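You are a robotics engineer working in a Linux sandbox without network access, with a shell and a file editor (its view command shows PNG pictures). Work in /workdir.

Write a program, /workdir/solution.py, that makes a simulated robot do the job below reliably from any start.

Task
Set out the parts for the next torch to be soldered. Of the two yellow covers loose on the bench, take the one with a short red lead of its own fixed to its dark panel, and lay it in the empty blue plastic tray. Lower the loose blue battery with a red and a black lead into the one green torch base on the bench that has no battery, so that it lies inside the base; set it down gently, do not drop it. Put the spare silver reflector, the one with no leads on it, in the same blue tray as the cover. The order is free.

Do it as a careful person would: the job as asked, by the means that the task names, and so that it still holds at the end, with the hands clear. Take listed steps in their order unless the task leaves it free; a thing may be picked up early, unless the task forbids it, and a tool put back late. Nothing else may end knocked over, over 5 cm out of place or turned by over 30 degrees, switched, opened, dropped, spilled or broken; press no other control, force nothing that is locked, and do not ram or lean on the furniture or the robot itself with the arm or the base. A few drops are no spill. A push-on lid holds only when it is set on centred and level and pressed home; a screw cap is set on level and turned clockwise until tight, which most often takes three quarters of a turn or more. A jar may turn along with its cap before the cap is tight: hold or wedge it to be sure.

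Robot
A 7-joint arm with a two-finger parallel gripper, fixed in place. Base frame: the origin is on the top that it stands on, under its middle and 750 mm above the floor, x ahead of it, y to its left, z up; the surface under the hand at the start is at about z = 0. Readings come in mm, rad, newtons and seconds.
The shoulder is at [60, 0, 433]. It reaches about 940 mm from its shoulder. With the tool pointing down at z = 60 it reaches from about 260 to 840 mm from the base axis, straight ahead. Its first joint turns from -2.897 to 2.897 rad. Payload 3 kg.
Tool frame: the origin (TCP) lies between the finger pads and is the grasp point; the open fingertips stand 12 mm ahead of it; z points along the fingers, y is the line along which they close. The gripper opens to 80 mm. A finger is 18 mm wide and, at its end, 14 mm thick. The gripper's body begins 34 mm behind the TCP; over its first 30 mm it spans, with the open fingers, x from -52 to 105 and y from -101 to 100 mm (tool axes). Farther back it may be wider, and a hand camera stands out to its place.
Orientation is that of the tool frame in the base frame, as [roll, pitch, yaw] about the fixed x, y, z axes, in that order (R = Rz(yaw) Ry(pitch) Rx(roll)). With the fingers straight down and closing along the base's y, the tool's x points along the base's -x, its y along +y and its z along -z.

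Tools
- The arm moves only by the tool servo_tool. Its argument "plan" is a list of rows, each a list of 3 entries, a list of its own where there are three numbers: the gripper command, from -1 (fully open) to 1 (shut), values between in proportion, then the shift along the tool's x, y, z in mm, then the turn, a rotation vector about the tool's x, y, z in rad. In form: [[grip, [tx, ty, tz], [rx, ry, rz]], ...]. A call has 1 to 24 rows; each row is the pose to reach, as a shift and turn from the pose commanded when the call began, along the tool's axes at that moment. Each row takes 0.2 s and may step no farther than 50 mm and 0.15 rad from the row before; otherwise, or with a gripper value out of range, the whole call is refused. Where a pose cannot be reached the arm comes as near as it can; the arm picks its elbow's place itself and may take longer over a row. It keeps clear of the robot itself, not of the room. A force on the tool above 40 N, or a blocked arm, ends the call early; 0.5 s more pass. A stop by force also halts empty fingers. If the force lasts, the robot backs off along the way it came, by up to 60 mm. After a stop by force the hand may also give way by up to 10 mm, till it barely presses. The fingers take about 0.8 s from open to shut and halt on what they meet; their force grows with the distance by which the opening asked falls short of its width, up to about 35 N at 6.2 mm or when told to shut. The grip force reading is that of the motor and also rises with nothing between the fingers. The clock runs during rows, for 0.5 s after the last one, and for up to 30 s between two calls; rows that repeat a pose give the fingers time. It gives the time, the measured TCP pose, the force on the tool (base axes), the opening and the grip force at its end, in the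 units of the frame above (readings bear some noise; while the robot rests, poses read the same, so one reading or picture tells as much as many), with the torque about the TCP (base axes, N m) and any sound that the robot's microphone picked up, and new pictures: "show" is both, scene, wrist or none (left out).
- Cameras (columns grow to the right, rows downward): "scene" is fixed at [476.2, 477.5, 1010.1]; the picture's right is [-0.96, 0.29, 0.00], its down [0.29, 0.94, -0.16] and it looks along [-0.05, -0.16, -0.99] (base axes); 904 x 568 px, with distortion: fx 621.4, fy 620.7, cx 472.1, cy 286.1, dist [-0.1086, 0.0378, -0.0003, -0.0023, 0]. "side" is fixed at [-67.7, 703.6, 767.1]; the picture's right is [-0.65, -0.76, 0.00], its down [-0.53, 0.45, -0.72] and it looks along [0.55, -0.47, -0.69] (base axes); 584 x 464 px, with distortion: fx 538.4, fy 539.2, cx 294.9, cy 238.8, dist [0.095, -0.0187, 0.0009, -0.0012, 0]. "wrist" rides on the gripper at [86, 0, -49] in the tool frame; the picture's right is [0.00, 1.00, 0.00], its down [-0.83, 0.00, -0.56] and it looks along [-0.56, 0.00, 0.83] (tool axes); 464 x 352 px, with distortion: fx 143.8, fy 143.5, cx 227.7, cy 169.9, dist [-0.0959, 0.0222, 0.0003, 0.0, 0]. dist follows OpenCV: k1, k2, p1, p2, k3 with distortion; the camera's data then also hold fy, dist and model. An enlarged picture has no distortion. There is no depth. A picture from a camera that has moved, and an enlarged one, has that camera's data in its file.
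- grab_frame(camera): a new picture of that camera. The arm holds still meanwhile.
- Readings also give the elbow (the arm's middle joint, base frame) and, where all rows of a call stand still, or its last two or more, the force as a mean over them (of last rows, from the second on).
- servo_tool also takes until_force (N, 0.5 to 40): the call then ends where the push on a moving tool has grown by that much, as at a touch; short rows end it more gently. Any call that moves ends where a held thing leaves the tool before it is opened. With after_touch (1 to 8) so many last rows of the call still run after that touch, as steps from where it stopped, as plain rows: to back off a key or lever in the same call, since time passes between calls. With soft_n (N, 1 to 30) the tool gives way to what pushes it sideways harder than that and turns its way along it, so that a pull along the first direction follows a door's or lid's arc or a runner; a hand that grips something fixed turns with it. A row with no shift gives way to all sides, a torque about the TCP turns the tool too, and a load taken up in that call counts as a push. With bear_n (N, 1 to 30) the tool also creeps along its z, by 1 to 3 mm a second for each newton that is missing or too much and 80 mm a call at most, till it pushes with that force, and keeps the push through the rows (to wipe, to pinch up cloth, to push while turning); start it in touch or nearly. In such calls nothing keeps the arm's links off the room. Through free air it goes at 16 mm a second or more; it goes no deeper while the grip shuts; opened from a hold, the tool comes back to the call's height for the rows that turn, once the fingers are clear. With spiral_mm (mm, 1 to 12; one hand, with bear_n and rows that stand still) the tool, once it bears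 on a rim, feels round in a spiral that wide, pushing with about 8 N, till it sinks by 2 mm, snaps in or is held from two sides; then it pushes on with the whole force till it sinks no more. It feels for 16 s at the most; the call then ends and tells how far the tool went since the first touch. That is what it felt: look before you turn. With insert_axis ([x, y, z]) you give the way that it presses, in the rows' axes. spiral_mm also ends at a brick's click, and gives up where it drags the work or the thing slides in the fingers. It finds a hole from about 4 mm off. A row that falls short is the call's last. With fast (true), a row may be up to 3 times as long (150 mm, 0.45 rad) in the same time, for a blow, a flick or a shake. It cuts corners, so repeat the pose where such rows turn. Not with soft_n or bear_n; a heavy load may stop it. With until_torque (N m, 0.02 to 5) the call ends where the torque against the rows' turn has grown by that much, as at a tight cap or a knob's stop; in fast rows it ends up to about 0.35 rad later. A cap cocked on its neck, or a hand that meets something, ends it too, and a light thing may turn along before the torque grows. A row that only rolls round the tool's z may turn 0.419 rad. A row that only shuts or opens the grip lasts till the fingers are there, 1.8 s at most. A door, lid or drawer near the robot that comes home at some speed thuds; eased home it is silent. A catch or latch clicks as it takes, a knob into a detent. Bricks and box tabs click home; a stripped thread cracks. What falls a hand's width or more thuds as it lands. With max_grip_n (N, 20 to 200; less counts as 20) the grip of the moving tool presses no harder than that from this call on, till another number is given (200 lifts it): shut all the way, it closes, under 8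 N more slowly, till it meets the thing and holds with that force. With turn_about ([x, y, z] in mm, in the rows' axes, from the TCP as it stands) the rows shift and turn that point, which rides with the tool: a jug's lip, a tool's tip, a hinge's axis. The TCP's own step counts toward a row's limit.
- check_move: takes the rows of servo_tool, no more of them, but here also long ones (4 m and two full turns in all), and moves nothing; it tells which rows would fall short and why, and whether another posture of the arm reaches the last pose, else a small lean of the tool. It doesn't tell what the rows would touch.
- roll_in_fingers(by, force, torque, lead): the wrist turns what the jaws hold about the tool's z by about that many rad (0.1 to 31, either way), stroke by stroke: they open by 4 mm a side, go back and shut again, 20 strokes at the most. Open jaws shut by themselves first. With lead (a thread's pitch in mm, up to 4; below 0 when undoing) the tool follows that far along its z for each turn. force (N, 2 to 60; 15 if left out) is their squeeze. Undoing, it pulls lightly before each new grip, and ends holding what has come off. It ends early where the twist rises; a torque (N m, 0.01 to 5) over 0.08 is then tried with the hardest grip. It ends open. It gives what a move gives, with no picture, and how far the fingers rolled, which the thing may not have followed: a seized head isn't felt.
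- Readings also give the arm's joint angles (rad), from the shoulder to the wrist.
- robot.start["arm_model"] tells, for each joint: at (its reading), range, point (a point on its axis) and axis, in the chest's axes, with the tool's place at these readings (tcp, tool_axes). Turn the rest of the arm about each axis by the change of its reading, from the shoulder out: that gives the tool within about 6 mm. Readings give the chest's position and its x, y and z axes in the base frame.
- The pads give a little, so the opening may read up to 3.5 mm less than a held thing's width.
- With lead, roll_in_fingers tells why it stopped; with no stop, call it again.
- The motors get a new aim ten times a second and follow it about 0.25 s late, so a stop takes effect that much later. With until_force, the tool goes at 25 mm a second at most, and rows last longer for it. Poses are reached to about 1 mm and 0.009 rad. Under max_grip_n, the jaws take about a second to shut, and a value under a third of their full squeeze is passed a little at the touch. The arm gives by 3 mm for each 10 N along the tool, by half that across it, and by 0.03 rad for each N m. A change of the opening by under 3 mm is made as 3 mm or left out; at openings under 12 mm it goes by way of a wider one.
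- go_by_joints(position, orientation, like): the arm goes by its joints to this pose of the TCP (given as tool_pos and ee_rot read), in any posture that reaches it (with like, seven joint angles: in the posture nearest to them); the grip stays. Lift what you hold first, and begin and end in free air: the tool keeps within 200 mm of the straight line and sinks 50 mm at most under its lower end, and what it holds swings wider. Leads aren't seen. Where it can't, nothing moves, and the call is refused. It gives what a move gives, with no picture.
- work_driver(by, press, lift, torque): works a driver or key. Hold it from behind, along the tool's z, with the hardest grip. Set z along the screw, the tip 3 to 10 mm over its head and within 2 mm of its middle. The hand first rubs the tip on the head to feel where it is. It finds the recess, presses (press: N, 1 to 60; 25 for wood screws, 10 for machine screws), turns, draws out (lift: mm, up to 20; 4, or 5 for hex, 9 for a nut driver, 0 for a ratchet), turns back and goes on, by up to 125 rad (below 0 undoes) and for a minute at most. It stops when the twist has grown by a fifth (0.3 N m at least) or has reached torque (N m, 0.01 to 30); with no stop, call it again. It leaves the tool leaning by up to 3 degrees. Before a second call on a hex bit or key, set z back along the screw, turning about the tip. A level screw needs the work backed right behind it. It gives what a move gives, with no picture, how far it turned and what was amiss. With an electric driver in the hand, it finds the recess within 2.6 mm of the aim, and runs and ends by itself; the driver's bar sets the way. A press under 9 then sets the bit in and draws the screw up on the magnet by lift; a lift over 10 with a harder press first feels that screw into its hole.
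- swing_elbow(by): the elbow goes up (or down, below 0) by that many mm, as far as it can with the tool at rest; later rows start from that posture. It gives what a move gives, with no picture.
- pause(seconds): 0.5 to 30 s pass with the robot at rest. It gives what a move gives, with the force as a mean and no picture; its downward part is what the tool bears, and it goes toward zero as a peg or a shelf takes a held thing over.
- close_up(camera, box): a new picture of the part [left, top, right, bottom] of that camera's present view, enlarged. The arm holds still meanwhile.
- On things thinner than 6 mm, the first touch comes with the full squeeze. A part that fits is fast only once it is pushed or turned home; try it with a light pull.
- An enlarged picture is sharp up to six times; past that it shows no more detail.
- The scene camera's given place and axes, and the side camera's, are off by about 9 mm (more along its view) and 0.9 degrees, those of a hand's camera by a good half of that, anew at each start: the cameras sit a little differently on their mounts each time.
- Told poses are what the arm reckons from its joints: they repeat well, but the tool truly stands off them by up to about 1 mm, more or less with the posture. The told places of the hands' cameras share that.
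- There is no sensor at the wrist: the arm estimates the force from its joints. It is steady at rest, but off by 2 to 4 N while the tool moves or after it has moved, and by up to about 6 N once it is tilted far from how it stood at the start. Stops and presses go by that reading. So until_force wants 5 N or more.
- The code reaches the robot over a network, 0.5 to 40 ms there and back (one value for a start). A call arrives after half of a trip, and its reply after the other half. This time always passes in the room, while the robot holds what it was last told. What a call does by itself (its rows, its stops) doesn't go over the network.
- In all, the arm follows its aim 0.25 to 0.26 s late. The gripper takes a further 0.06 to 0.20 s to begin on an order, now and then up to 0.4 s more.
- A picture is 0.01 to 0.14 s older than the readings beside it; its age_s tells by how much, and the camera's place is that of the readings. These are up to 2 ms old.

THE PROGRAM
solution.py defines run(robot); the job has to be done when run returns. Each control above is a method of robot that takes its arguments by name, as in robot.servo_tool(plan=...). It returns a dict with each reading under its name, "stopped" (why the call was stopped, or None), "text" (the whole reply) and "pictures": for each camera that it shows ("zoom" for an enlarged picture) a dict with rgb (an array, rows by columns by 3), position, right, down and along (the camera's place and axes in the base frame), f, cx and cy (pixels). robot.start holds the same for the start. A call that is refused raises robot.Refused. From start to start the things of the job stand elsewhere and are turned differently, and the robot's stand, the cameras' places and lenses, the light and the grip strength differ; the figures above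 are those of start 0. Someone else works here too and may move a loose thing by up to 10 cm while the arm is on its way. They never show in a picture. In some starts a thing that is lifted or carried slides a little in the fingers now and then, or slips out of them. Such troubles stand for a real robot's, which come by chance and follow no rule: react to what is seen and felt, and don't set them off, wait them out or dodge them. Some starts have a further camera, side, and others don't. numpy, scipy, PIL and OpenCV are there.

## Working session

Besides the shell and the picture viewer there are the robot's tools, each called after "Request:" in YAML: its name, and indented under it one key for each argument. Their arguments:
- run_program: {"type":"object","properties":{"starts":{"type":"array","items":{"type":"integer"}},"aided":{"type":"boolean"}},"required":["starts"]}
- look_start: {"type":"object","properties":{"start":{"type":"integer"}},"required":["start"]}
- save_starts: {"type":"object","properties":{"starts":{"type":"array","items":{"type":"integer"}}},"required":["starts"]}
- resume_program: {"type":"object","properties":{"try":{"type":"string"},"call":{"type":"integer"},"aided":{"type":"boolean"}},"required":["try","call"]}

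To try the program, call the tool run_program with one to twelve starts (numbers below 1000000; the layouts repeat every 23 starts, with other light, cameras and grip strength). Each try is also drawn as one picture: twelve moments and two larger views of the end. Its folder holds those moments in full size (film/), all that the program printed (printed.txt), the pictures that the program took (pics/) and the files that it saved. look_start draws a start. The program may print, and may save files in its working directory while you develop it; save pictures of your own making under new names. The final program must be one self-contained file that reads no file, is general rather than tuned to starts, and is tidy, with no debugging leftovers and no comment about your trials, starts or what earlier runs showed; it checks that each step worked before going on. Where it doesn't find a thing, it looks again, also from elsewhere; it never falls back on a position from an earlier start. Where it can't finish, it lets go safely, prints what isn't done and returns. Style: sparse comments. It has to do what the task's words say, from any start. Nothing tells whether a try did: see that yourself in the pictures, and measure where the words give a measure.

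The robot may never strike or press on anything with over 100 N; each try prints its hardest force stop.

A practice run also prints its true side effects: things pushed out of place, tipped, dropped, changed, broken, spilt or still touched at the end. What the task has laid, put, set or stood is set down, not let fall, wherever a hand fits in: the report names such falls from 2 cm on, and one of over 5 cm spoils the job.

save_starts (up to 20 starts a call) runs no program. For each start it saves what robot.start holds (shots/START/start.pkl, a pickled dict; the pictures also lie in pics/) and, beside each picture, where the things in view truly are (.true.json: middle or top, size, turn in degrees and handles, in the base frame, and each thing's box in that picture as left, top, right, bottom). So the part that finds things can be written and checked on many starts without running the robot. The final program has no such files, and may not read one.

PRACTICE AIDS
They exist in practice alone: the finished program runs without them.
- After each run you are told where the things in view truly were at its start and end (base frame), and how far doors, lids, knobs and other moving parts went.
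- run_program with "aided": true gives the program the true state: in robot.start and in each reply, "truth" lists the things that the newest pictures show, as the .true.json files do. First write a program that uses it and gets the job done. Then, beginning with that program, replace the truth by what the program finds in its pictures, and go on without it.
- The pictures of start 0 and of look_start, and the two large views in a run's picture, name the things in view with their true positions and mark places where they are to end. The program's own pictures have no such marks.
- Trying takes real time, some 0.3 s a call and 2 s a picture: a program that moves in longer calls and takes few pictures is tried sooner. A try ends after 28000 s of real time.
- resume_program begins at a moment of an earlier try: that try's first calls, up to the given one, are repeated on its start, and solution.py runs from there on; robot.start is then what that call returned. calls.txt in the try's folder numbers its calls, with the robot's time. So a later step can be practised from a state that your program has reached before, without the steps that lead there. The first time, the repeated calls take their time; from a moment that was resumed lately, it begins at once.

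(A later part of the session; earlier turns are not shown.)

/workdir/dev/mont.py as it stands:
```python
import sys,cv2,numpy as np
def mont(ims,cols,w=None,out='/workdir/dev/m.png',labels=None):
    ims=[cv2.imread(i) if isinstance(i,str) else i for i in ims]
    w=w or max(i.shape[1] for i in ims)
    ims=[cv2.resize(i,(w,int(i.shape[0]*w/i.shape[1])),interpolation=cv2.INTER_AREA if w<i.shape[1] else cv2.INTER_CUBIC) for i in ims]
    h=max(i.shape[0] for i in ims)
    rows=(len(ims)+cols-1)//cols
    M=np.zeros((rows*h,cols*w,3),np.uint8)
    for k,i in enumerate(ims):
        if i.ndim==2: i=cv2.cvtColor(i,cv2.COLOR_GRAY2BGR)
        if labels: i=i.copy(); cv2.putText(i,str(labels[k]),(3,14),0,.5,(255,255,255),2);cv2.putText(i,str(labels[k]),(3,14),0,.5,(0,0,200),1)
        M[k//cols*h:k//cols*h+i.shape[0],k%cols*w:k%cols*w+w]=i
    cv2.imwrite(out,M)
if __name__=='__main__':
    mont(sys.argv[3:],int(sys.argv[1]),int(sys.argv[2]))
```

```bash
cd /workdir; cat dev/p3.py; cat dev/dbg.py; cat dev/mk.sh
```

```text
# ---------------------------------------------------------------- grasps and places

# tool: the tool's pose in the part's frame; widths: what the fingers may read once shut.
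Grasp = namedtuple('Grasp', 'tool opening widths cost')

HOVER, TRAVEL_Z, LOOK_HEIGHT = 40., 140., 235.
SEAT = Pose.at(BAY, 0, SHELL_SLOPE)
RESTING = {'cover': [5, 5, 1, .01, .01, .1], 'base': [5, 5, 1, .01, .01, .1], 'tray': [5, 5, 1, 0, 0, .1],
           'battery': [5, 5, .7, 0, .01, .1], 'reflector': [1, 5, 5, 0, .02, .02]}
FALLEN = {'cover': [5, 5, 8, .15, .12, .1], 'battery': [5, 5, 8, 0, .15, .1], 'reflector': [5, 5, 5, 0, .2, .2]}
IN_HAND = {'cover': [6, 2, 6, .05, .15, .04], 'battery': [5, 5, 5, 0, .15, .05], 'reflector': [5, 5, 5, 0, .2, .2]}


def cover_grasps(cover):
    for x, flip, tilt, lean in product(range(10, -70, -15), (0, np.pi), deg([0, 8, 15, 25, 35]), deg([0, -4, 4, -8, 8])):
        cost = abs(x) / 100 + 2 * tilt + 3 * abs(lean)
        yield Grasp(tool_pose([x, 0, rim_height(x) + 2], flip, tilt, lean), 54, (33, 45), cost)


def reflector_grasps(reflector):
    """Across the rim, on its level diameter if it lies tipped."""
    upright = abs(reflector.pitch) > deg(65)
    headings = deg(range(0, 360, 15)) if upright else reflector.yaw + np.array([0, np.pi])
    p = np.r_[reflector.p[:2], max(reflector.p[2] - 1.5, 12.8)]
    for heading, tilt in product(headings, deg([0, 15, 30])):
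        cost = 4 * tilt + .3 * abs(wrap(heading - bearing(p) - deg(225)))
        yield Grasp(reflector.inv @ tool_pose(p, heading, tilt), 64, (39, 50), cost)


def side_grasps(battery):
    for x, flip, tilt in product((0, -13, 13, -26, 26, -29, 29), (0, np.pi), deg([0, 10, 20, 28, 35, 41])):
        tips = 12 * np.cos(tilt) + 7 * np.sin(tilt)
        yield Grasp(tool_pose([x, 0, tips - 5.3], flip, tilt), 32, (13, 22), 4 + abs(x) / 30 + 2 * tilt)


def end_grasps(base):
    """By the top of the end faces, which leaves room to push the battery into its clip."""
    for heading in deg([-90, 90]):
        tool = tool_pose([0, 0, 15.5], heading)
        yield Grasp(tool, 80, (60, 69), strain(base @ SEAT @ tool))


def resting(name, pose):
    """How the part would rest on level ground, lying as it does now."""
    lie = min(LIES[name], key=lambda lie: abs(lie.pitch - pose.pitch))
    return Pose.at(lie.z * UP, 0, lie.pitch)


def footprint(name):
    """The ground that a part needs; the battery also needs room for fingers at its ends."""
    if name == 'cover':
        x = np.linspace(-83, 82, 18)
        return np.vstack([np.c_[x, side * np.interp(x, SHELL_X, SHELL_Y), 2 + 0 * x] for side in (-1, 0, 1)])
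    if name == 'battery':
        return block(np.linspace(-60, 60, 16), [-16, -8, 0, 8, 16], [2])
    return np.vstack([circle(RIM_R, 16), circle(RIM_R / 2, 8)]) + 2 * UP


def tray_places(name):
    """Places in the tray's frame that leave room for the other part."""
    if name == 'cover':
        return [Pose.at([0, y, TRAY_FLOOR], yaw) for y in (-22, 22) for yaw in (0, np.pi)]
    return [Pose.at([x, y, TRAY_FLOOR], yaw) for x in range(-60, 61, 20) for y in (-36, -30, 0, 30, 36)
            for yaw in deg(range(0, 360, 15))]


def bench_places(near):
    places = [from_polar([bearing(near) + a, r, 0, 0, 0, 0]).p
              for a, r in product(deg(np.arange(-24, 25, 2.5)), range(400, 730, 24))]
    return [Pose.at(p, bearing(p) + yaw) for p in places for yaw in deg(range(0, 360, 30))]


def solids_of(name, pose):
    if name == 'reflector':
        return [pose(np.vstack([drum(1.4, RIM_R), drum(1, 12) - [26, 0, 0]]))]
    return [pose(solid) for solid in SHAPES[name].solids]


def surroundings(name, pose, margin):
    return np.vstack(solids_of(name, pose))[::3, None] + circle(margin, 6)


# ---------------------------------------------------------------- the job

class Job:
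    def __init__(self, robot):
        self.arm = Arm(robot)
        self.cameras = Cameras(robot, self.arm)
        self.bench = Bench()
        self.where, self.seen_in = {}, {}
        self.fresh, self.handled = set(), set()
        self.holding = self.grasp = self.held = None
        self.overview = None
        self.seated, self.presses = False, 0
        camera = View(robot.start['pictures']['scene']).camera
        self.middle = camera.p - camera.R[:, 2] * camera.p[2] / camera.R[2, 2]

    # ---- finding

    def guesses(self, name, view, centre, reach):
        lies = LIES[name] if name in self.handled else LIES[name][:1]
        step = 2. if SHAPES[name].radius < 50 else 3.
        ranked = [(score * (.3 + .7 * ramp(on_bench(view, name, pose), .1, .6))
                   * (.7 + .3 * self.is_right(name, view, pose)), pose)
                  for score, pose in spot(view, name, centre, reach, step, lies)
                  if apart_xy(pose.p, SHOULDER) < 930]
        return [pose for score, pose in sorted(ranked, key=lambda r: -r[0])[:3] if score > .2]

    def is_right(self, name, view, pose):
        base = self.where.get('base')
        if 'battery' in self.handled and name in ('base', 'battery'):
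            x, y, _ = base.inv(pose.p)
            if shell_gap(x, y) < 6:
                return 1.
        return IS_RIGHT[name](view, pose)

    def examine(self, name, guess):
        """The part's pose from a close-up, or None if something else is there."""
        view = self.view(guess.p + circle(SHAPES[name].radius + 28))
        lies = LIES[name] if name in self.handled else LIES[name][:1]
        starts = [pose for lie in lies for _, pose in spot(view, name, guess.p, 25, 1.5, [lie], most=1)]
        sigmas = [RESTING[name], FALLEN[name]] if name in self.handled else [RESTING[name]]
        fits = [(share - .1 * k, pose) for start in starts for k, sigma in enumerate(sigmas)
                for pose, share in [fit([(view, SHAPES[name])], start, sigma)]]
        if not fits:
            return None
        share, pose = max(fits, key=lambda f: f[0])
        if share < .5 or on_bench(view, name, pose) < .12 or self.is_right(name, view, pose) < .6:
            return None
        self.seen_in[name] = view
        return leads_first(view, pose) if name == 'battery' else pose

    def view(self, points=None):
        view = self.cameras.wrist(points)
        return view.behind(solids_of(self.holding, self.arm.pose @ self.held)) if self.holding else view

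    def look_over(self, p):
        """Brings the hand's camera above p and maps what it sees."""
        arm, mount = self.arm, self.cameras.mount
        aside = 150 if self.holding == 'cover' else 0
        if aside or apart_xy(arm.pose(mount.p), p) > 35 or abs(arm.pose(mount.p)[2] - LOOK_HEIGHT) > 10:
            options = []
            for heading, inward in product(deg(range(135, 361, 15)), (0, 30, 60, 100, 150, 220)):
                tool = tool_pose([0, 0, 0], bearing(p) + heading, deg(15))
                camera = np.r_[p[:2], LOOK_HEIGHT] - inward * unit(bearing(p)) + aside * tool.R[:, 1]
                tool = tool + (camera - tool(mount.p))
                options.append((strain(tool) + inward / 30 + .3 * abs(heading - polar(arm.pose)[3]), tool))
            arm.travel(min(options, key=lambda o: o[0])[1], TRAVEL_Z)
        if not self.holding:
            if arm.width < 76:
                arm.set_opening(80)
            if self.cameras.confidence < .85:
                self.cameras.calibrate()
        view = self.view()
        self.bench.note(view, 330, self.where.get('tray'))
        return view

    def search(self, name, p):
        for guess in self.guesses(name, self.look_over(p), p, 160):
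            pose = self.examine(name, guess)
            if pose is not None:
                return pose
        return None

    def survey(self):
        """Swings the arm out of the scene camera's way for a picture of the whole bench."""
        self.arm.travel(from_polar([bearing(self.middle) - deg(65), 350, 320, np.pi, 0, 0]), 260)
        self.overview = self.cameras.fixed('scene')
        self.bench.note(self.overview, 900)

    def likely_places(self, name):
        """The last known place, then what the fixed cameras suggest, then the bench at large."""
        if name in self.where:
            yield self.where[name].p
        elif self.overview is not None:
            yield from (pose.p for pose in self.guesses(name, self.overview, self.middle, 650))
        if not self.holding:
            self.survey()
        for camera in ('scene', 'side'):
            if camera in self.cameras.first:
                yield from (pose.p for pose in self.guesses(name, self.cameras.fixed(camera), self.middle, 650))
        for turn, radius in product(deg([-20, 0, 20]), (380, 590, 800)):
            yield from_polar([bearing(self.middle) + turn, radius, 0, 0, 0, 0]).p

    def find(self, name):
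        if name in self.fresh:
            return self.where[name]
        for p in self.likely_places(name):
            pose = self.search(name, p)
            if pose is not None and apart_xy(pose.p, p) > 45:
                pose = self.search(name, pose.p)
            if pose is not None:
                self.where[name] = pose
                self.fresh.add(name)
                return pose
        raise Setback(f'the {name} was not found')

    def confirm(self, name):
        """Checks from close by that the part is still where it was seen, and refines its pose."""
        pose, shape = self.where[name], SHAPES[name]
        view = self.view(surroundings(name, pose, 12).reshape(-1, 3))
        sigma = FALLEN[name] if name in self.handled else RESTING[name]
        alone, share = fit([(view, shape)], pose, RESTING[name])
        if share < .42 or pose.apart(alone)[0] > (12 if name in self.handled else 5):
            self.fresh.discard(name)
            return False
        self.where[name] = fit([(view, shape), (self.seen_in[name], shape)], alone, sigma, (5, 2.5, 1.5))[0]
        return True

    # ---- handling

    def effort(self, tool, opening):
        cost = strain(tool)
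        if np.isfinite(cost):
            cost += self.bench.crowding(tool(fingertips(opening))) + self.bench.crowding(tool(HAND))
        return cost

    def choose(self, options):
        """Of (cost, tool pose, choice), the cheapest choice that the arm can reach."""
        for cost, tool, choice in sorted(options, key=lambda o: o[0])[:8]:
            if np.isfinite(cost) and self.arm.can_reach(tool):
                return choice
        raise Setback('no pose within reach')

    def pick(self, name, grasps):
        arm, pose = self.arm, self.where[name]
        self.bench.clear(self.seen_in[name], solids_of(name, pose))
        grasp = self.choose([(g.cost + self.effort(pose @ g.tool, g.opening), pose @ g.tool, g) for g in grasps])
        arm.set_opening(grasp.opening)
        arm.travel(pose @ grasp.tool + HOVER * UP, TRAVEL_Z)
        if not self.confirm(name):
            raise Setback(f'the {name} has been moved')
        tool = self.where[name] @ grasp.tool
        self.fresh.clear()
        arm.go(tool + (HOVER - 8) * UP)
        if arm.lower(tool, 4, 6) > 4:
            raise Setback(f'the fingers met something at the {name}')
        self.handled.add(name)
        arm.set_opening(0)
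        if not between(arm.width, *grasp.widths):
            arm.set_opening(grasp.opening)
            raise Setback(f'the fingers did not close on the {name} properly')
        self.holding, self.grasp, self.held = name, grasp, grasp.tool.inv
        arm.rise(HOVER)
        self.check_hold()

    def check_grip(self):
        if self.arm.width < self.grasp.widths[0] - 4:
            name, self.holding = self.holding, None
            self.where[name] = self.arm.pose @ self.held
            raise Setback(f'the {name} slipped out')

    def check_hold(self):
        """Measures how the part lies in the fingers now."""
        self.check_grip()
        name, tool = self.holding, self.arm.pose
        view = self.cameras.wrist(surroundings(name, tool @ self.held, 15).reshape(-1, 3))
        best = (0., None)
        for x, z in ((0, 0), (0, 10), (12, 0), (-12, 0), (12, 10), (-12, 10)):
            pose, share = fit([(view, SHAPES[name])], tool @ (self.held + [x, 0, z]), IN_HAND[name])
            best = max(best, (share, pose), key=lambda b: b[0])
            if share > .7:
                break
        if best[0] > .45:
            self.held = tool.inv @ best[1]

    def carry(self, goal):
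        """Takes the part to just above its goal, no higher than it needs to clear the bench."""
        tool = goal @ self.held.inv
        points = np.vstack(solids_of(self.holding, self.held) + [fingertips(self.arm.width), HAND])
        flat = [pose + (-pose.p[2]) * UP for pose in route(self.arm.pose, tool, 20, .1)]
        height = max(self.bench.excess(pose(points)).max() for pose in flat) + 8
        self.arm.travel(tool + HOVER * UP, min(max(height, tool.p[2] + HOVER), TRAVEL_Z))
        self.check_hold()

    def set_down(self, goal, force=5, beyond=6):
        """Lowers the part till it bears, and lets go; returns how far it stopped above its goal."""
        arm, name = self.arm, self.holding
        tool = goal @ self.held.inv
        arm.go(tool + (HOVER - 6) * UP)
        if arm.lower(tool + 10 * UP, 4, 6) > 6:
            arm.rise(25)
            raise Setback(f'the {name} met something on its way down')
        self.check_grip()
        arm.lower(tool + (-beyond) * UP, 1, force)
        self.check_grip()
        short = arm.pose.p[2] - tool.p[2]
        self.where[name] = arm.pose @ self.held
        arm.set_opening(min(arm.width + (7 if arm.width > 55 else 13), 80))
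        self.holding = None
        self.fresh.clear()
        arm.rise(HOVER + 10)
        return short

    def best_place(self, places, extra=lambda goal: 0.):
        name = self.holding
        rest, needs = resting(name, self.where[name]), footprint(name)
        ground = sorted(((2 * self.bench.crowding(place(needs)) + extra(place @ rest), place @ rest) for place in places),
                        key=lambda g: g[0])
        options = []
        for cost, goal in ground[:900]:
            tool = goal @ self.held.inv
            options.append((cost + self.effort(tool, self.arm.width + 13) + .2 * abs(polar(tool)[3] - deg(225)), tool, goal))
        return self.choose(options)

    def put(self, target, place, **options):
        """Sets the held part down on the target, which is found again if it has been moved."""
        for _ in range(4):
            goal = place(self.where[target])
            self.carry(goal)
            relative = self.where[target].inv @ goal
            if self.confirm(target):
                return self.set_down(self.where[target] @ relative, **options)
            self.find(target)
        raise Setback(f'the {target} does not stay in place')

    def put_aside(self):
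        """Sets the held part down on free mat, where it can be grasped from above."""
        name, here = self.holding, self.arm.pose.p
        near = self.where['base'].p if name == 'battery' else here
        ends = list(end_grasps(self.where['base'])) if name == 'battery' else []

        def extra(goal):
            next_grasp = min((g.cost + strain(goal @ g.tool) for g in ends), default=0.)
            return next_grasp + (apart_xy(goal.p, near) + apart_xy(goal.p, here)) / 600

        self.bench.note(self.view(), 250)
        for _ in range(3):
            goal = self.best_place(bench_places(near), extra)
            self.carry(goal)
            self.bench.note(self.view(), 200)
            if self.bench.crowding(level(goal, 0)(footprint(name))) < 2:
                break
        self.set_down(goal)

    def press_home(self, battery):
        """Presses the battery into its clip with shut fingertips; True if it gives way down to its seat."""
        arm, seat = self.arm, self.where['base'] @ SEAT
        tip = np.r_[battery.p[:2], seat.p[2] + CELL_R + 12]
        tools = [tool_pose(tip, seat.yaw + heading) for heading in deg([-90, 90])]
        tool = self.choose([(strain(tool), tool, tool) for tool in tools])
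        arm.set_opening(0)
        arm.travel(tool + HOVER * UP, TRAVEL_Z)
        if not self.confirm('base'):
            raise Setback('the base has been moved')
        self.fresh.clear()
        arm.lower(tool + 14 * UP, 4, 6)
        arm.lower(tool + (-3) * UP, 1, 12)
        short = arm.pose.p[2] - tool.p[2]
        arm.rise(HOVER)
        return short < 3

    # ---- steps: each returns True only on seeing that nothing is left to do

    def into_tray(self, name):
        tray, pose = self.find('tray'), self.find(name)
        x, y, z = tray.inv(np.vstack(solids_of(name, pose))).T
        if box_gap(x, y, *TRAY_HALF).max() < 3 and z.min() < TRAY_FLOOR + 10:
            return True
        self.pick(name, cover_grasps(pose) if name == 'cover' else reflector_grasps(pose))
        self.put('tray', lambda tray: self.best_place([tray @ place for place in tray_places(name)]))
        return False

    def into_base(self, name):
        base, battery = self.find('base'), self.find(name)
        offset = (base @ SEAT).inv @ battery
        if abs(offset.p[0]) < 5 and abs(offset.p[1]) < 5 and abs(offset.R[1, 0]) < .12:
            if self.seated:
                return True
            if self.presses < 2:
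                self.presses += 1
                self.seated = self.press_home(battery)
                return False
        self.seated, self.presses = False, 0
        self.pick(name, [*end_grasps(base), *side_grasps(battery)])
        if self.arm.width > 55:
            self.seated = self.put('base', lambda base: base @ SEAT, force=12, beyond=2) < 3
        else:
            self.put_aside()
        return False

    def recover(self):
        """Leaves the hand empty and clear of the bench."""
        self.fresh.clear()
        for _ in range(3):
            try:
                if self.holding:
                    self.check_grip()
                    self.put_aside()
                if self.arm.pose.p[2] < 80:
                    self.arm.rise(HOVER)
                if abs(self.arm.state['joint angles'][4]) > 1.7:
                    self.arm.rise(100)
                    self.arm.unwind()
                return
            except (Setback, self.arm.robot.Refused) as trouble:
                print(trouble)

    def work_at(self, name):
        """Returns whether the step is done and whether anything had to be done for it."""
        step = self.into_base if name == 'battery' else self.into_tray
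        for attempt in range(10):
            try:
                if step(name):
                    return True, attempt > 0
            except (Setback, self.arm.robot.Refused) as trouble:
                print(trouble)
                self.recover()
        return False, True


def run(robot):
    job = Job(robot)
    job.survey()
    for _ in range(3):
        results = {name: job.work_at(name) for name in ('cover', 'reflector', 'battery')}
        if not any(worked for _, worked in results.values()):
            break
    missing = [name for name, (done, _) in results.items() if not done]
    print('Not done: ' + ', '.join(missing) if missing else 'All three parts are in place.')


# ---- dev logging
import builtins, pickle, time, traceback
_NM={'cover':'cover with a red lead','base':'empty torch base','tray':'finished goods tray','battery':'wired battery','reflector':'spare reflector'}
_S=dict(n=0,t=0,T={},depth=0)
def log(*a): open('log.txt','a').write('%3d %5.1f %s'%(_S['n'],_S['t'],' '*_S['depth'])+' '.join(map(_f,a))+'\n')
def _f(a):
    if isinstance(a,Pose): return '<%.1f %.1f %.1f y%.1f p%.1f r%.1f>'%(*a.p,np.degrees(a.yaw),np.degrees(a.pitch),np.degrees(np.arctan2(a.R[2,1],a.R[2,2])))
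    if isinstance(a,(float,np.floating)): return '%.2f'%a
    if isinstance(a,np.ndarray): return str(np.round(a,1).tolist()) if a.size<8 else '[..]'
    if isinstance(a,(list,tuple)): return '('+' '.join(map(_f,a[:5]))+')' if len(a)<9 else '(%d)'%len(a)
    if a is None or isinstance(a,(str,int,bool,np.bool_)): return str(a)
    return '.'
def print(*a): log('!!',*map(str,a)); builtins.print('[%d]'%_S['n'],*[str(x)[:110] for x in a])
class _Robot:
    def __init__(s,r): s.r=r; s.start=r.start; s.Refused=r.Refused
    def __getattr__(s,k):
        def call(**kw):
            out=getattr(s.r,k)(**kw); _S['n']+=1; _S['t']=out.get('t',_S['t'])
            for t in out.get('truth',[]):
                if 'yaw' in t: _S['T'][t['name']]=t
            if k=='check_move':
                if 'fall short' in out['text']: log('check',out['text'][:300].replace('\n',' '))
            elif out.get('stopped'): log('stop',out['stopped'][:90],np.array(out['tool_pos']),np.array(out['ft_force']),out['width'])
            if k=='servo_tool':
                for l in out['text'].split('\n'):
                    if any(w in l for w in('sound','heard','short','thud','click')): log('TEXT',l[:200])
            return out
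        return call
def _trace(cls,name,after=None):
    fn=getattr(cls,name)
    def w(self,*a,**k):
        _S['depth']+=1
        try: r=fn(self,*a,**k)
        finally: _S['depth']-=1
        log(name,*a,'->',r,*(after(self,*a) if after else ())); return r
    setattr(cls,name,w)
def _truth(j,name,*a):
    t=_S['T'].get(_NM[name]); return ('|',j.where.get(name))+(('true',np.array(t['centre']),t['yaw'],t['tilt']) if t else ())
def _hold(j):
    d=j.grasp.tool@j.held; return ('slide',j.grasp.tool.inv.R@d.p,np.degrees(j.grasp.tool.inv.R@Rotation.from_matrix(d.R).as_rotvec()),'w',j.arm.width,'z',j.arm.pose.p[2])
for _n in('examine','confirm'): _trace(Job,_n,_truth)
_trace(Job,'check_hold',_hold)
for _n in('choose','set_down','press_home','survey','into_tray','into_base'): _trace(Job,_n)
_trace(Job,'look_over',lambda j,p:(np.array(j.arm.state['joint angles']),))
_trace(Arm,'lower',lambda a,*k:(np.array(a.state['ft_force']),a.width,np.array(a.state['joint angles'])))
_trace(Cameras,'calibrate',lambda c:(c.correction.p,c.confidence))
_fit=fit
def fit(sights,start,*a,**k):
    r=_fit(sights,start,*a,**k); log('  fit',sights[0][1].colour,len(sights),r[1],'moved',start.apart(r[0])[0]); return r
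_choose=Job.choose
def _ch(self,options):
    o=sorted(options,key=lambda o:o[0]); log('  options',[(c,np.degrees(polar(t))[3:],polar(t)[1]) for c,t,_ in o[:2]]); 
    cv2.imwrite('map%03d.png'%_S['n'],np.clip(self.bench.heights[::-1]**.5*24,0,255).astype(np.uint8))
    return _choose(self,options)
Job.choose=_ch
_run=run
def run(robot):
    try: _run(_Robot(robot))
    except Exception: log(traceback.format_exc()); builtins.print(traceback.format_exc()[-500:])
cd /workdir/dev
if [ "$1" = final ]; then cat p1.py p2.py p3.py > ../solution.py; else cat p1.py p2.py p3.py dbg.py > ../solution.py; fi
python3 -c "import ast;ast.parse(open('../solution.py').read())"; wc -l ../solution.py
```

```bash
cd /workdir; cat runs/013_start17/log.txt; ls runs/013_start17
```

```text
  2   4.8 survey -> None
  4   9.6      fit dark 1 0.98 moved 8.29
  4   9.6   calibrate -> None [3.3, 4.9, 5.8] 0.98
  5   9.6  look_over [255.4, 331.0, 0.0] -> . [1.2, 0.4, -0.2, 2.4, 0.1, 0.7, -0.1]
  6   9.6     fit blue 1 0.98 moved 1.61
  6   9.6  examine tray <249.4 328.0 0.0 y125.0 p0.0 r0.0> -> <248.2 327.6 1.2 y124.0 p0.0 r0.0> | None true [249.0, 328.0, 15.0] -146.00 0
  8  14.6  look_over [810.4, 337.0, 0.0] -> . [0.6, 1.1, -0.1, 1.1, -0.2, 0.9, -1.8]
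  9  14.6     fit yellow 1 0.58 moved 3.21
  9  14.6  examine cover <807.4 334.0 0.0 y-10.0 p0.0 r0.0> -> None | None true [704.0, 537.0, 10.0] -5.00 175
 10  14.6     fit yellow 1 0.06 moved 0.97
 10  14.6  examine cover <864.4 379.0 0.0 y-90.0 p0.0 r0.0> -> None | None true [704.0, 537.0, 10.0] -5.00 175
 11  14.6     fit yellow 1 0.24 moved 5.41
 11  14.6  examine cover <924.4 319.0 0.0 y180.0 p0.0 r0.0> -> None | None true [704.0, 537.0, 10.0] -5.00 175
 13  17.6  look_over [705.4, 541.0, 0.0] -> . [0.8, 1.1, 0.0, 1.1, -0.3, 0.8, -2.1]
 14  17.6     fit yellow 1 0.95 moved 1.20
 14  17.6  examine cover <702.4 538.0 0.0 y-10.0 p0.0 r0.0> -> <703.3 538.5 1.0 y-5.8 p-0.4 r-0.1> | None true [704.0, 537.0, 10.0] -5.00 175
 14  17.6    options ((6.36 [312.6, 24.6, 7.9] 815.00) (6.69 [312.6, 24.6, 3.9] 815.00))
 15  17.6  choose (300) -> (<-35.0 0.0 20.8 y0.0 p25.0 r-172.0> 54 (33 45) 1.64)
 18  21.0     fit yellow 1 0.96 moved 0.91
 18  21.0     fit yellow 2 0.93 moved 0.22
 18  21.0  confirm cover -> True | <703.0 538.0 0.1 y-5.5 p-1.2 r-1.0> true [704.0, 537.0, 10.0] -5.00 175
 20  24.3  lower <668.6 541.6 21.6 y-5.1 p23.8 r-173.1> 4 6 -> 0.14 [1.1, -0.1, 0.1] 54.00 [0.8, 1.5, -0.0, 0.9, -0.4, 0.5, -2.0]
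 23  26.9     fit yellow 1 0.93 moved 2.12
 23  26.9  check_hold -> None slide [0.1, -1.9, 1.0] [1.0, 0.1, -1.9] w 38.30 z 61.50
 23  26.9    options ((18.04 [235.4, 24.6, 7.9] 375.35) (18.59 [238.7, 24.6, 7.9] 413.12))
 24  26.9  choose ((20.40 <286.7 310.9 25.8 y121.9 p24.6 r-172.1> <266.4 339.9 4.2 y124.0 p0.0 r0.0>) (18.59 <246.2 368.8 25.8 y-58.1 p24.6 r-172.1> <266.4 339.9 4.2 y-56.0 p0.0 r0.0>) (inf <250.2 286.4 25.8 y121.9 p24.6 r-172.1> <229.9 315.3 4.2 y124.0 p0.0 r0.0>) (18.04 <209.7 344.2 25.8 y-58.1 p24.6 r-172.1> <229.9 315.3 4.2 y-56.0 p0.0 r0.0>)) -> <229.9 315.3 4.2 y-56.0 p0.0 r0.0>
 26  31.2     fit yellow 1 0.88 moved 2.74
 26  31.2  check_hold -> None slide [0.9, 0.7, 0.7] [-2.9, -0.1, -2.9] w 38.30 z 66.80
 27  31.2     fit blue 1 0.75 moved 1.30
 27  31.2     fit blue 2 0.92 moved 0.54
 27  31.2  confirm tray -> True | <248.1 327.6 0.4 y124.1 p0.0 r0.0> true [249.0, 328.0, 15.0] -146.00 0
 29  34.4   lower <209.8 345.1 34.7 y-59.1 p24.6 r-167.7> 4 6 -> 0.16 [1.4, -0.4, -0.1] 38.30 [2.0, 0.8, -0.6, 2.5, -0.3, 0.1, -0.4]
 30  37.5    stop stopped in row 13: the force on the tool changed by as much as was asked; the commanded po [210.1, 345.5, 24.8] [2.0, 1.3, 1.2] 38.30
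 31  38.9    stop stopped in row 4: the force on the tool changed by as much as was asked; the commanded pos [210.1, 345.5, 24.5] [2.4, 0.7, 1.3] 38.30
 31  38.9   lower <209.8 345.1 18.7 y-59.1 p24.6 r-167.7> 1 5 -> 5.76 [2.4, 0.7, 1.3] 38.30 [1.9, 0.8, -0.5, 2.5, -0.3, 0.1, -0.3]
 33  41.5  set_down <229.9 315.2 3.4 y-55.9 p0.0 r0.0> -> -0.24
 33  41.5 into_tray cover -> False
 36  44.9  look_over [248.1, 327.6, 0.4] -> . [1.8, 0.3, -0.5, 2.5, -0.1, 0.5, -0.7]
 37  44.9     fit blue 1 0.91 moved 1.11
 37  44.9  examine tray <245.1 327.6 0.0 y125.0 p0.0 r0.0> -> <243.5 326.8 0.8 y125.8 p0.0 r0.0> | <248.1 327.6 0.4 y124.1 p0.0 r0.0> true [243.0, 327.0, 15.0] -144.00 0
 38  44.9  look_over [230.1, 315.6, 3.0] -> . [1.8, 0.3, -0.5, 2.5, -0.1, 0.5, -0.7]
 39  44.9     fit yellow 1 0.70 moved 3.79
 39  44.9     fit yellow 1 0.86 moved 2.48
 39  44.9  examine cover <227.1 315.6 0.0 y-60.0 p0.0 r0.0> -> <228.5 314.9 1.9 y-56.1 p-4.7 r1.5> | <230.1 315.6 3.0 y-56.1 p-0.2 r-0.0> true [228.0, 315.0, 12.0] -55.00 176
 39  44.9 into_tray cover -> True
 41  47.8  look_over [424.4, 357.0, 26.6] -> . [1.4, 0.6, -0.5, 2.0, 0.2, 0.8, -0.8]
 42  47.8     fit white 1 1.00 moved 0.93
 42  47.8  examine reflector <418.4 355.0 26.6 y0.0 p90.0 r0.0> -> <418.5 354.6 27.4 y59.0 p89.9 r-59.0> | None true [419.0, 355.0, 14.0] 105.00 0
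 42  47.8    options ((0.00 [225.3, -0.0, -0.0] 504.26) (0.08 [210.3, -0.0, -0.0] 504.26))
 43  47.8  choose (72) -> (<-1.5 0.0 -0.0 y-90.1 p-0.0 r90.0> 64 (39 50) 0.00)
 46  51.0     fit white 1 1.00 moved 2.73
 46  51.0     fit white 2 1.00 moved 2.81
 46  51.0  confirm reflector -> True | <418.6 354.8 27.7 y80.1 p85.9 r-80.1> true [419.0, 355.0, 14.0] 105.00 0
 48  54.3  lower <418.6 354.7 26.2 y-90.0 p4.0 r179.3> 4 6 -> 0.25 [0.8, -1.0, 0.3] 64.00 [1.1, 0.8, -0.3, 2.2, 0.6, 0.3, -1.2]
 51  56.9     fit white 1 0.88 moved 8.95
 51  56.9  check_hold -> None slide [-6.1, 0.0, 6.5] [0.4, -1.2, 0.0] w 43.50 z 66.20
 51  56.9    options ((0.17 [177.3, 1.2, -0.3] 382.27) (0.22 [162.1, 1.2, -0.3] 382.54))
 52  56.9  choose (840) -> <291.2 311.9 30.4 y-39.2 p90.0 r0.0>
 54  59.4     fit white 1 0.85 moved 3.14
 54  59.4  check_hold -> None slide [-8.6, 0.2, 8.4] [0.5, -2.6, -0.0] w 43.50 z 75.60
 55  59.4     fit blue 1 0.98 moved 1.84
 55  59.4     fit blue 2 0.66 moved 1.31
 55  59.4  confirm tray -> True | <243.8 326.8 0.1 y125.8 p0.0 r0.0> true [243.0, 327.0, 15.0] -144.00 0
 57  62.3   lower <286.5 305.3 47.0 y-129.2 p2.5 r179.6> 4 6 -> -0.17 [0.7, -1.6, 0.2] 43.50 [1.2, 0.6, -0.1, 2.5, 1.0, 0.1, -0.8]
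 58  66.2   lower <286.5 305.3 31.0 y-129.2 p2.5 r179.6> 1 5 -> -0.17 [0.7, -0.3, -0.5] 43.50 [1.2, 0.7, -0.0, 2.5, 1.1, 0.0, -0.8]
 60  68.8  set_down <291.5 311.9 29.7 y-39.2 p90.0 r0.0> -> -6.17
 60  68.8 into_tray reflector -> False
 63  71.9  look_over [243.8, 326.8, 0.1] -> . [1.7, 0.4, -0.6, 2.4, 0.4, 0.7, -0.3]
 64  71.9     fit blue 1 0.98 moved 1.25
 64  71.9  examine tray <243.8 326.8 0.0 y125.0 p0.0 r0.0> -> <242.7 326.3 1.1 y125.9 p0.0 r0.0> | <243.8 326.8 0.1 y125.8 p0.0 r0.0> true [243.0, 327.0, 15.0] -144.00 0
 66  73.6  look_over [291.5, 311.6, 23.5] -> . [1.6, 0.4, -0.6, 2.3, 0.4, 0.8, -0.3]
 67  73.6     fit white 1 1.00 moved 2.34
 67  73.6     fit white 1 1.00 moved 3.55
 67  73.6     fit white 1 0.27 moved 5.58
 67  73.6     fit white 1 0.29 moved 12.77
 67  73.6     fit white 1 0.22 moved 3.52
 67  73.6     fit white 1 1.00 moved 28.02
 67  73.6  examine reflector <289.5 307.6 26.6 y0.0 p90.0 r0.0> -> <288.6 308.9 28.9 y71.1 p89.8 r-71.1> | <291.5 311.6 23.5 y166.4 p89.7 r154.4> true [290.0, 309.0, 17.0] 66.00 0
 67  73.6 into_tray reflector -> True
 69  77.7  look_over [606.4, 331.0, 0.0] -> . [0.9, 1.1, -0.6, 1.1, 0.5, 1.3, -0.2]
 70  77.7     fit green 1 0.90 moved 1.19
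 70  77.7  examine base <600.4 325.0 0.0 y0.0 p0.0 r0.0> -> <599.5 326.6 0.8 y-0.6 p0.7 r-0.2> | None true [602.0, 327.0, 11.0] -1.00 4
 72  83.5  look_over [784.4, 483.0, 9.0] -> . [0.8, 1.1, -0.2, 1.1, 0.1, 0.7, -2.5]
 73  83.5     fit cell 1 1.00 moved 0.84
 73  83.5  examine battery <782.4 481.0 9.0 y20.0 p0.0 r0.0> -> <781.2 480.5 9.6 y18.6 p0.0 r0.0> | None true [781.0, 480.0, 9.0] 19.00 11
 73  83.5    options ((9.39 [344.5, 35.0, 0.0] 838.67) (10.51 [344.5, 35.0, 0.0] 841.56))
 74  83.5  choose (86) -> (<-29.0 0.0 8.5 y0.0 p35.0 r180.0> 32 (13 22) 6.19)
 77  87.5     fit cell 1 1.00 moved 0.96
 77  87.5     fit cell 2 0.96 moved 0.88
 77  87.5  confirm battery -> True | <781.1 480.5 9.6 y18.7 p0.2 r0.0> true [781.0, 480.0, 9.0] 19.00 11
 79  91.0  lower <753.6 471.2 18.0 y18.7 p35.2 r-180.0> 4 6 -> -0.40 [0.9, 0.7, -1.9] 32.40 [0.7, 1.6, -0.2, 0.7, -0.1, 0.2, -2.6]
 82  93.4     fit cell 1 1.00 moved 1.53
 82  93.4  check_hold -> None slide [-1.5, 0.4, -0.1] [-0.0, 4.6, 0.0] w 17.00 z 58.30
 83  93.4    options ((0.63 [267.7, 30.4, 0.0] 664.95) (0.70 [208.8, 30.4, 0.0] 615.66))
 84  93.4  choose (900) -> <570.9 424.1 9.0 y-50.3 p0.0 r0.0>
 86  97.3     fit cell 1 1.00 moved 0.30
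 86  97.3  check_hold -> None slide [-1.2, 0.5, 0.1] [-0.0, 4.4, 0.0] w 17.00 z 60.10
 89 100.2   lower <553.9 445.3 30.4 y-50.3 p30.6 r-180.0> 4 6 -> 0.06 [0.6, 0.1, -1.3] 17.00 [1.4, 1.3, -0.7, 1.5, 0.3, 0.7, -1.4]
 90 104.0    stop stopped in row 16: the force on the tool changed by as much as was asked; the commanded po [553.9, 445.0, 18.3] [-0.5, 0.1, -0.8] 17.00
 91 105.5    stop stopped in row 5: the force on the tool changed by as much as was asked; the commanded pos [553.8, 446.1, 17.7] [0.9, 0.2, -0.8] 17.00
 91 105.5   lower <553.9 445.3 14.4 y-50.3 p30.6 r-180.0> 1 5 -> 3.26 [0.9, 0.2, -0.8] 17.00 [1.4, 1.3, -0.7, 1.5, 0.3, 0.7, -1.4]
 93 108.1  set_down <570.9 424.1 9.0 y-50.3 p0.0 r0.0> -> -2.74
 93 108.1 into_base battery -> False
 96 111.4  look_over [599.5, 326.6, 0.8] -> . [1.4, 0.9, -0.7, 1.8, 0.4, 0.7, -1.6]
 97 111.4     fit green 1 0.96 moved 1.18
 97 111.4  examine base <602.5 326.6 0.0 y0.0 p0.0 r0.0> -> <601.4 326.4 0.4 y-0.6 p0.9 r-0.0> | <599.5 326.6 0.8 y-0.6 p0.7 r-0.2> true [602.0, 327.0, 11.0] -1.00 4
 99 113.4  look_over [570.9, 424.8, 6.4] -> . [1.4, 0.9, -0.7, 1.7, 0.4, 0.8, -1.6]
100 113.4     fit cell 1 1.00 moved 0.45
100 113.4     fit cell 1 1.00 moved 0.89
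100 113.4  examine battery <572.9 422.8 9.0 y130.0 p0.0 r0.0> -> <571.8 424.2 9.3 y-50.6 p0.0 r0.0> | <570.9 424.8 6.4 y-50.1 p0.3 r-0.2> true [572.0, 424.0, 9.0] -50.00 11
100 113.4    options ((0.00 [179.8, -0.0, 0.0] 664.69) (4.00 [269.8, 0.0, 0.0] 664.69))
101 113.4  choose (86) -> (<0.0 0.0 15.5 y-90.0 p0.0 r180.0> 80 (60 69) 0.00)
104 118.3     fit cell 1 1.00 moved 1.65
104 118.3     fit cell 2 0.78 moved 1.55
104 118.3  confirm battery -> True | <571.7 424.3 9.2 y-50.5 p-0.0 r0.0> true [572.0, 424.0, 9.0] -50.00 11
106 121.7  lower <571.7 424.3 24.7 y-140.5 p-0.0 r180.0> 4 6 -> 0.65 [1.5, 0.2, 0.5] 79.90 [1.2, 1.2, -0.6, 1.5, 1.0, 0.7, -0.5]
109 124.6     fit cell 1 1.00 moved 1.93
109 124.6  check_hold -> None slide [-1.0, 0.3, 1.6] [-0.4, -0.0, -0.5] w 63.70 z 65.00
111 127.1     fit cell 1 1.00 moved 0.38
111 127.1  check_hold -> None slide [-1.2, 0.4, 1.3] [-1.2, 0.0, -1.1] w 63.70 z 70.40
112 127.1     fit green 1 0.69 moved 0.91
112 127.1     fit green 2 0.84 moved 0.93
112 127.1  confirm base -> True | <601.4 326.1 1.4 y-0.8 p0.2 r-0.9> true [602.0, 327.0, 11.0] -1.00 4
114 130.3   lower <565.8 321.9 42.2 y-91.8 p0.8 r-174.6> 4 6 -> 0.10 [1.8, -0.4, -0.1] 63.70 [1.2, 1.0, -0.5, 1.9, 0.9, 0.5, -1.5]
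115 133.6   lower <565.8 321.9 30.2 y-91.8 p0.8 r-174.6> 1 12 -> 1.10 [0.8, -0.1, 1.1] 63.70 [1.2, 1.0, -0.5, 1.9, 0.9, 0.4, -1.5]
117 136.2  set_down <567.0 322.8 15.4 y-0.7 p4.2 r-0.9> -> -0.90
117 136.2 into_base battery -> False
120 139.2  look_over [601.4, 326.1, 1.4] -> . [1.3, 1.0, -0.8, 1.5, 0.5, 1.0, -1.2]
121 139.2     fit green 1 0.96 moved 0.85
121 139.2  examine base <598.4 323.1 0.0 y0.0 p0.0 r0.0> -> <596.6 323.9 0.1 y-2.3 p0.6 r0.0> | <601.4 326.1 1.4 y-0.8 p0.2 r-0.9> true [598.0, 324.0, 11.0] -2.00 4
122 139.2  look_over [567.1, 323.4, 14.5] -> . [1.3, 1.0, -0.8, 1.5, 0.5, 1.0, -1.2]
123 139.2     fit cell 1 1.00 moved 1.83
123 139.2     fit cell 1 1.00 moved 2.98
123 139.2  examine battery <563.1 321.4 9.0 y0.0 p0.0 r0.0> -> <563.3 321.2 9.5 y-2.7 p0.1 r0.0> | <567.1 323.4 14.5 y-1.0 p4.0 r-0.9> true [565.0, 322.0, 15.0] -2.00 11
123 139.2 into_base battery -> True
125 143.2  look_over [242.7, 326.3, 1.1] -> . [2.3, 0.4, -0.9, 2.5, 0.4, 0.5, -1.1]
126 143.2     fit blue 1 0.88 moved 1.32
126 143.2  examine tray <245.7 326.3 0.0 y125.0 p0.0 r0.0> -> <243.3 326.5 1.0 y125.8 p0.0 r0.0> | <242.7 326.3 1.1 y125.9 p0.0 r0.0> true [243.0, 327.0, 15.0] -144.00 0
127 143.2  look_over [228.5, 314.9, 1.9] -> . [2.3, 0.4, -0.9, 2.5, 0.4, 0.5, -1.1]
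128 143.2     fit yellow 1 0.59 moved 3.76
128 143.2     fit yellow 1 0.74 moved 2.35
128 143.2  examine cover <225.5 314.9 0.0 y-60.0 p0.0 r0.0> -> <227.2 313.4 1.6 y-57.5 p-5.4 r1.8> | <228.5 314.9 1.9 y-56.1 p-4.7 r1.5> true [226.0, 313.0, 12.0] -57.00 176
128 143.2 into_tray cover -> True
130 145.5  look_over [288.6, 308.9, 28.9] -> . [2.1, 0.5, -0.9, 2.4, 0.5, 0.7, -0.9]
131 145.5     fit white 1 1.00 moved 2.50
131 145.5     fit white 1 1.00 moved 3.63
131 145.5     fit white 1 0.44 moved 2.11
131 145.5     fit white 1 0.55 moved 9.32
131 145.5     fit white 1 0.26 moved 3.54
131 145.5     fit white 1 1.00 moved 28.39
131 145.5  examine reflector <290.6 308.9 26.6 y0.0 p90.0 r0.0> -> <289.1 308.5 29.1 y128.4 p89.8 r-128.4> | <288.6 308.9 28.9 y71.1 p89.8 r-71.1> true [290.0, 309.0, 17.0] 66.00 0
131 145.5 into_tray reflector -> True
131 145.5 into_base battery -> True
131 145.5 !! All three parts are in place.
calls.txt
film
film.png
log.txt
map014.png
map023.png
map042.png
map051.png
map073.png
map083.png
map100.png
pics
printed.txt
solution.py
```

View /workdir/runs/013_start17/film.png

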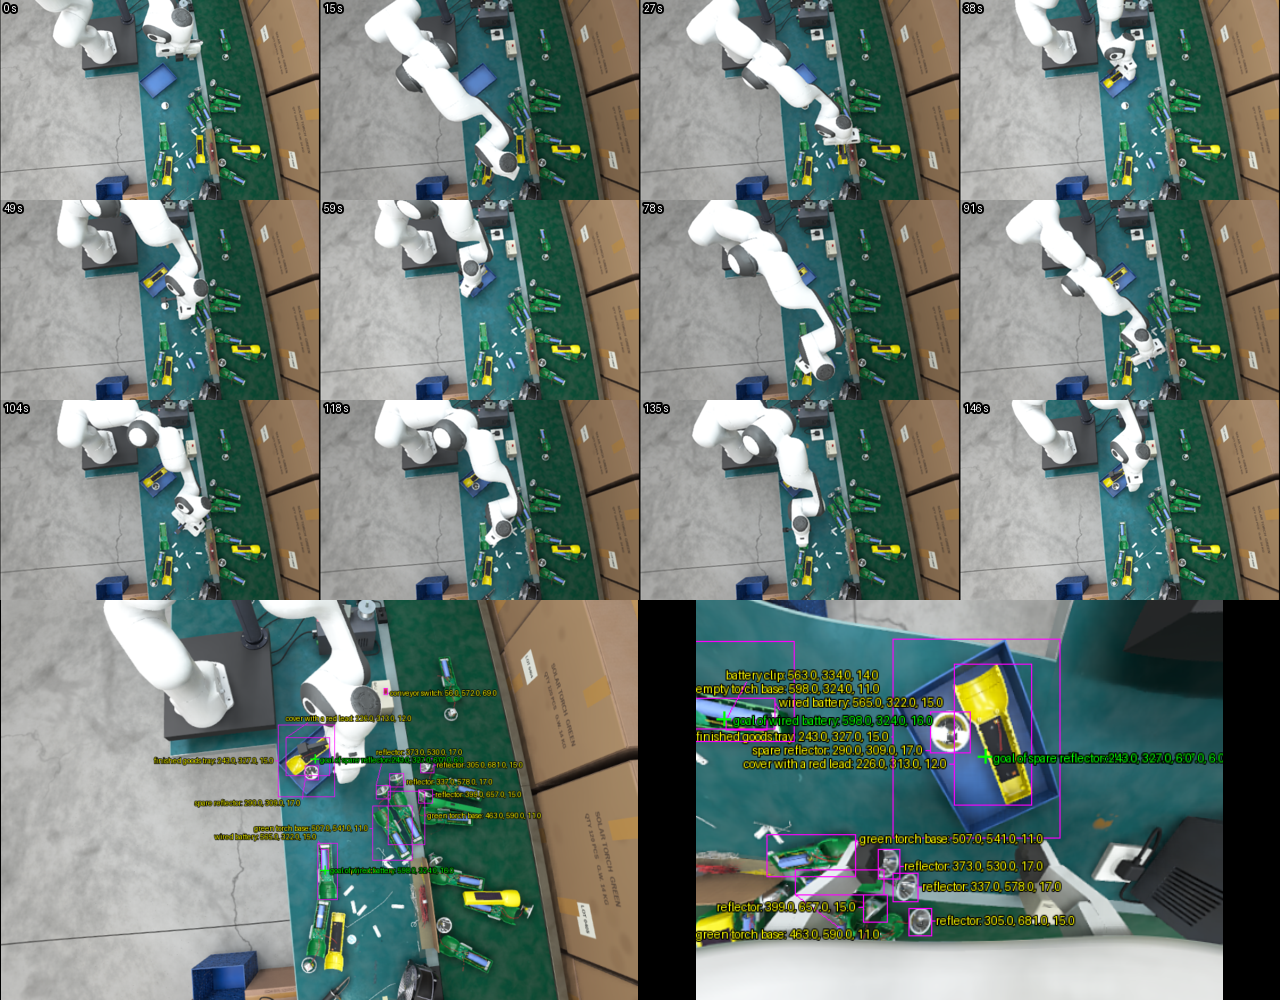

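```bash
cd /workdir; cat runs/013_start17/printed.txt; ls runs/013_start17/pics | head -80; sed -n 20,70p runs/013_start17/calls.txt | cut -c1-200
```

```text
[131] All three parts are in place.
000_scene.json
000_scene.png
000_side.json
000_side.png
000_wrist.json
000_wrist.png
002_scene.json
002_scene.png
004_zoom.json
004_zoom.png
005_wrist.json
005_wrist.png
006_zoom.json
006_zoom.png
009_wrist.json
009_wrist.png
010_zoom.json
010_zoom.png
011_zoom.json
011_zoom.png
012_zoom.json
012_zoom.png
014_wrist.json
014_wrist.png
015_zoom.json
015_zoom.png
020_zoom.json
020_zoom.png
026_zoom.json
026_zoom.png
029_zoom.json
029_zoom.png
030_zoom.json
030_zoom.png
042_wrist.json
042_wrist.png
043_zoom.json
043_zoom.png
044_wrist.json
044_wrist.png
045_zoom.json
045_zoom.png
047_wrist.json
047_wrist.png
048_zoom.json
048_zoom.png
053_zoom.json
053_zoom.png
059_zoom.json
059_zoom.png
063_zoom.json
063_zoom.png
064_zoom.json
064_zoom.png
074_wrist.json
074_wrist.png
075_zoom.json
075_zoom.png
077_wrist.json
077_wrist.png
078_zoom.json
078_zoom.png
081_wrist.json
081_wrist.png
082_zoom.json
082_zoom.png
085_wrist.json
085_wrist.png
086_zoom.json
086_zoom.png
090_zoom.json
090_zoom.png
096_zoom.json
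096_zoom.png
097_wrist.json
097_wrist.png
101_zoom.json
101_zoom.png
102_wrist.json
102_wrist.png
20 24.3 s servo_tool
21 25.6 s servo_tool
22 26.9 s servo_tool
23 26.9 s close_up
24 27.0 s check_move
25 31.2 s servo_tool
26 31.2 s close_up
27 31.3 s close_up
28 32.3 s servo_tool
29 34.4 s servo_tool
30 37.5 s servo_tool
31 38.9 s servo_tool
32 40.0 s servo_tool
33 41.5 s servo_tool
34 43.4 s servo_tool
35 44.9 s servo_tool
36 44.9 s grab_frame
37 45.0 s close_up
38 45.1 s grab_frame
39 45.2 s close_up
40 47.8 s servo_tool
41 47.8 s grab_frame
42 47.9 s close_up
43 48.0 s check_move
44 49.1 s servo_tool
45 51.0 s servo_tool
46 51.0 s close_up
47 52.0 s servo_tool
48 54.3 s servo_tool
49 55.6 s servo_tool
50 56.9 s servo_tool
51 56.9 s close_up
52 57.1 s check_move
53 59.4 s servo_tool
54 59.4 s close_up
55 59.4 s close_up
56 60.4 s servo_tool
57 62.3 s servo_tool
58 66.2 s servo_tool
59 67.3 s servo_tool
60 68.8 s servo_tool
61 70.8 s servo_tool
62 71.9 s servo_tool
63 71.9 s grab_frame
64 72.0 s close_up
65 73.6 s servo_tool
66 73.6 s grab_frame
67 73.6 s close_up
68 77.7 s servo_tool
69 77.7 s grab_frame
70 77.8 s close_up
```

```bash
cd /workdir; cat dev/t9.py | head -40; python3 dev/mont.py 3 420 runs/013_start17/pics/{053,059,063,026,029,030}_zoom.png
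```

```text
from p1 import *
import json
from mont import mont
def load(f):
    c=json.load(open(f.replace('.png','.json'))); c['rgb']=cv2.imread(f)[...,::-1].copy(); return c
al=np.array([-0.5625,0,0.8268]); al/=np.linalg.norm(al); rt=np.array([0,1.,0])
MOUNT=Pose([85.9,0,-48.9],np.array([rt,np.cross(al,rt),al]).T)
def pads(w,P=(8.3,7.1,10.3,-5.6,8.75,-8.75)):
    out=[]
    for s in(-1,1):
        out.append(np.vstack([block([P[4]],s*(w/2+np.array([0,P[0]])),[P[3],P[2]-.6]),block([8],s*(w/2+np.array([0,P[0]])),[P[2]])]))
        out.append(np.vstack([block([P[5],P[4]],s*(w/2+np.array([0,P[1]])),[P[3]]),block([P[5],8],[s*w/2],[P[2]])]))
    return out
def padshape(w):
    return Shape([MOUNT.inv(s) for s in pads(w)],'dark',0,lambda p:np.abs(MOUNT(p)[:,1])>w/2+1.5)
def draw(v,shape,pose,im=None,k=1,reach=1.5):
    im=cv2.resize(v.rgb[...,::-1],None,fx=k,fy=k,interpolation=cv2.INTER_CUBIC) if im is None else im
    e=find_edges(v,shape,pose,reach,1.)
    if e is None: return im
    for p,t,tr in zip(v.project(pose(e[0])),e[2],e[3]):
        cv2.circle(im,tuple(((p+.5)*k*16-8).astype(int)),20,(0,0,255),-1,cv2.LINE_AA,4)
        if tr>.3: cv2.circle(im,tuple(((t+.5)*k*16-8).astype(int)),20,(0,255,255),-1,cv2.LINE_AA,4)
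    return im
if __name__=='__main__':
  np.set_printoptions(precision=2,suppress=True)
  ims=[]
  for s in(3,7):
    fix=np.load(f'fix{s}.npy')
    BA=Pose(fix[:3],Rotation.from_rotvec(fix[3:]).as_matrix().T)
    S=[(View(load(f'../runs/005_start{s}/pics/{n}_zoom.png'),Pose()),padshape(w)) for n,w in(('016',0),('018',30.2))]
    F,share=fit(S,Pose(),[4,4,4,.005,.005,.005],spacing=1)
    C=F.inv
    print(s,share,'pads',C.p,np.degrees(Rotation.from_matrix(C.R).as_rotvec()),'BA',BA.p,np.degrees(Rotation.from_matrix(BA.R).as_rotvec()))
    for z in(0,50,100): q=MOUNT.inv([0,0,z]); print('   diff at z',z,MOUNT.R@(C(q)-BA(q)))
    for v,sh in S: ims.append(draw(v,sh,F,k=2))
  mont(ims,2,800)
```

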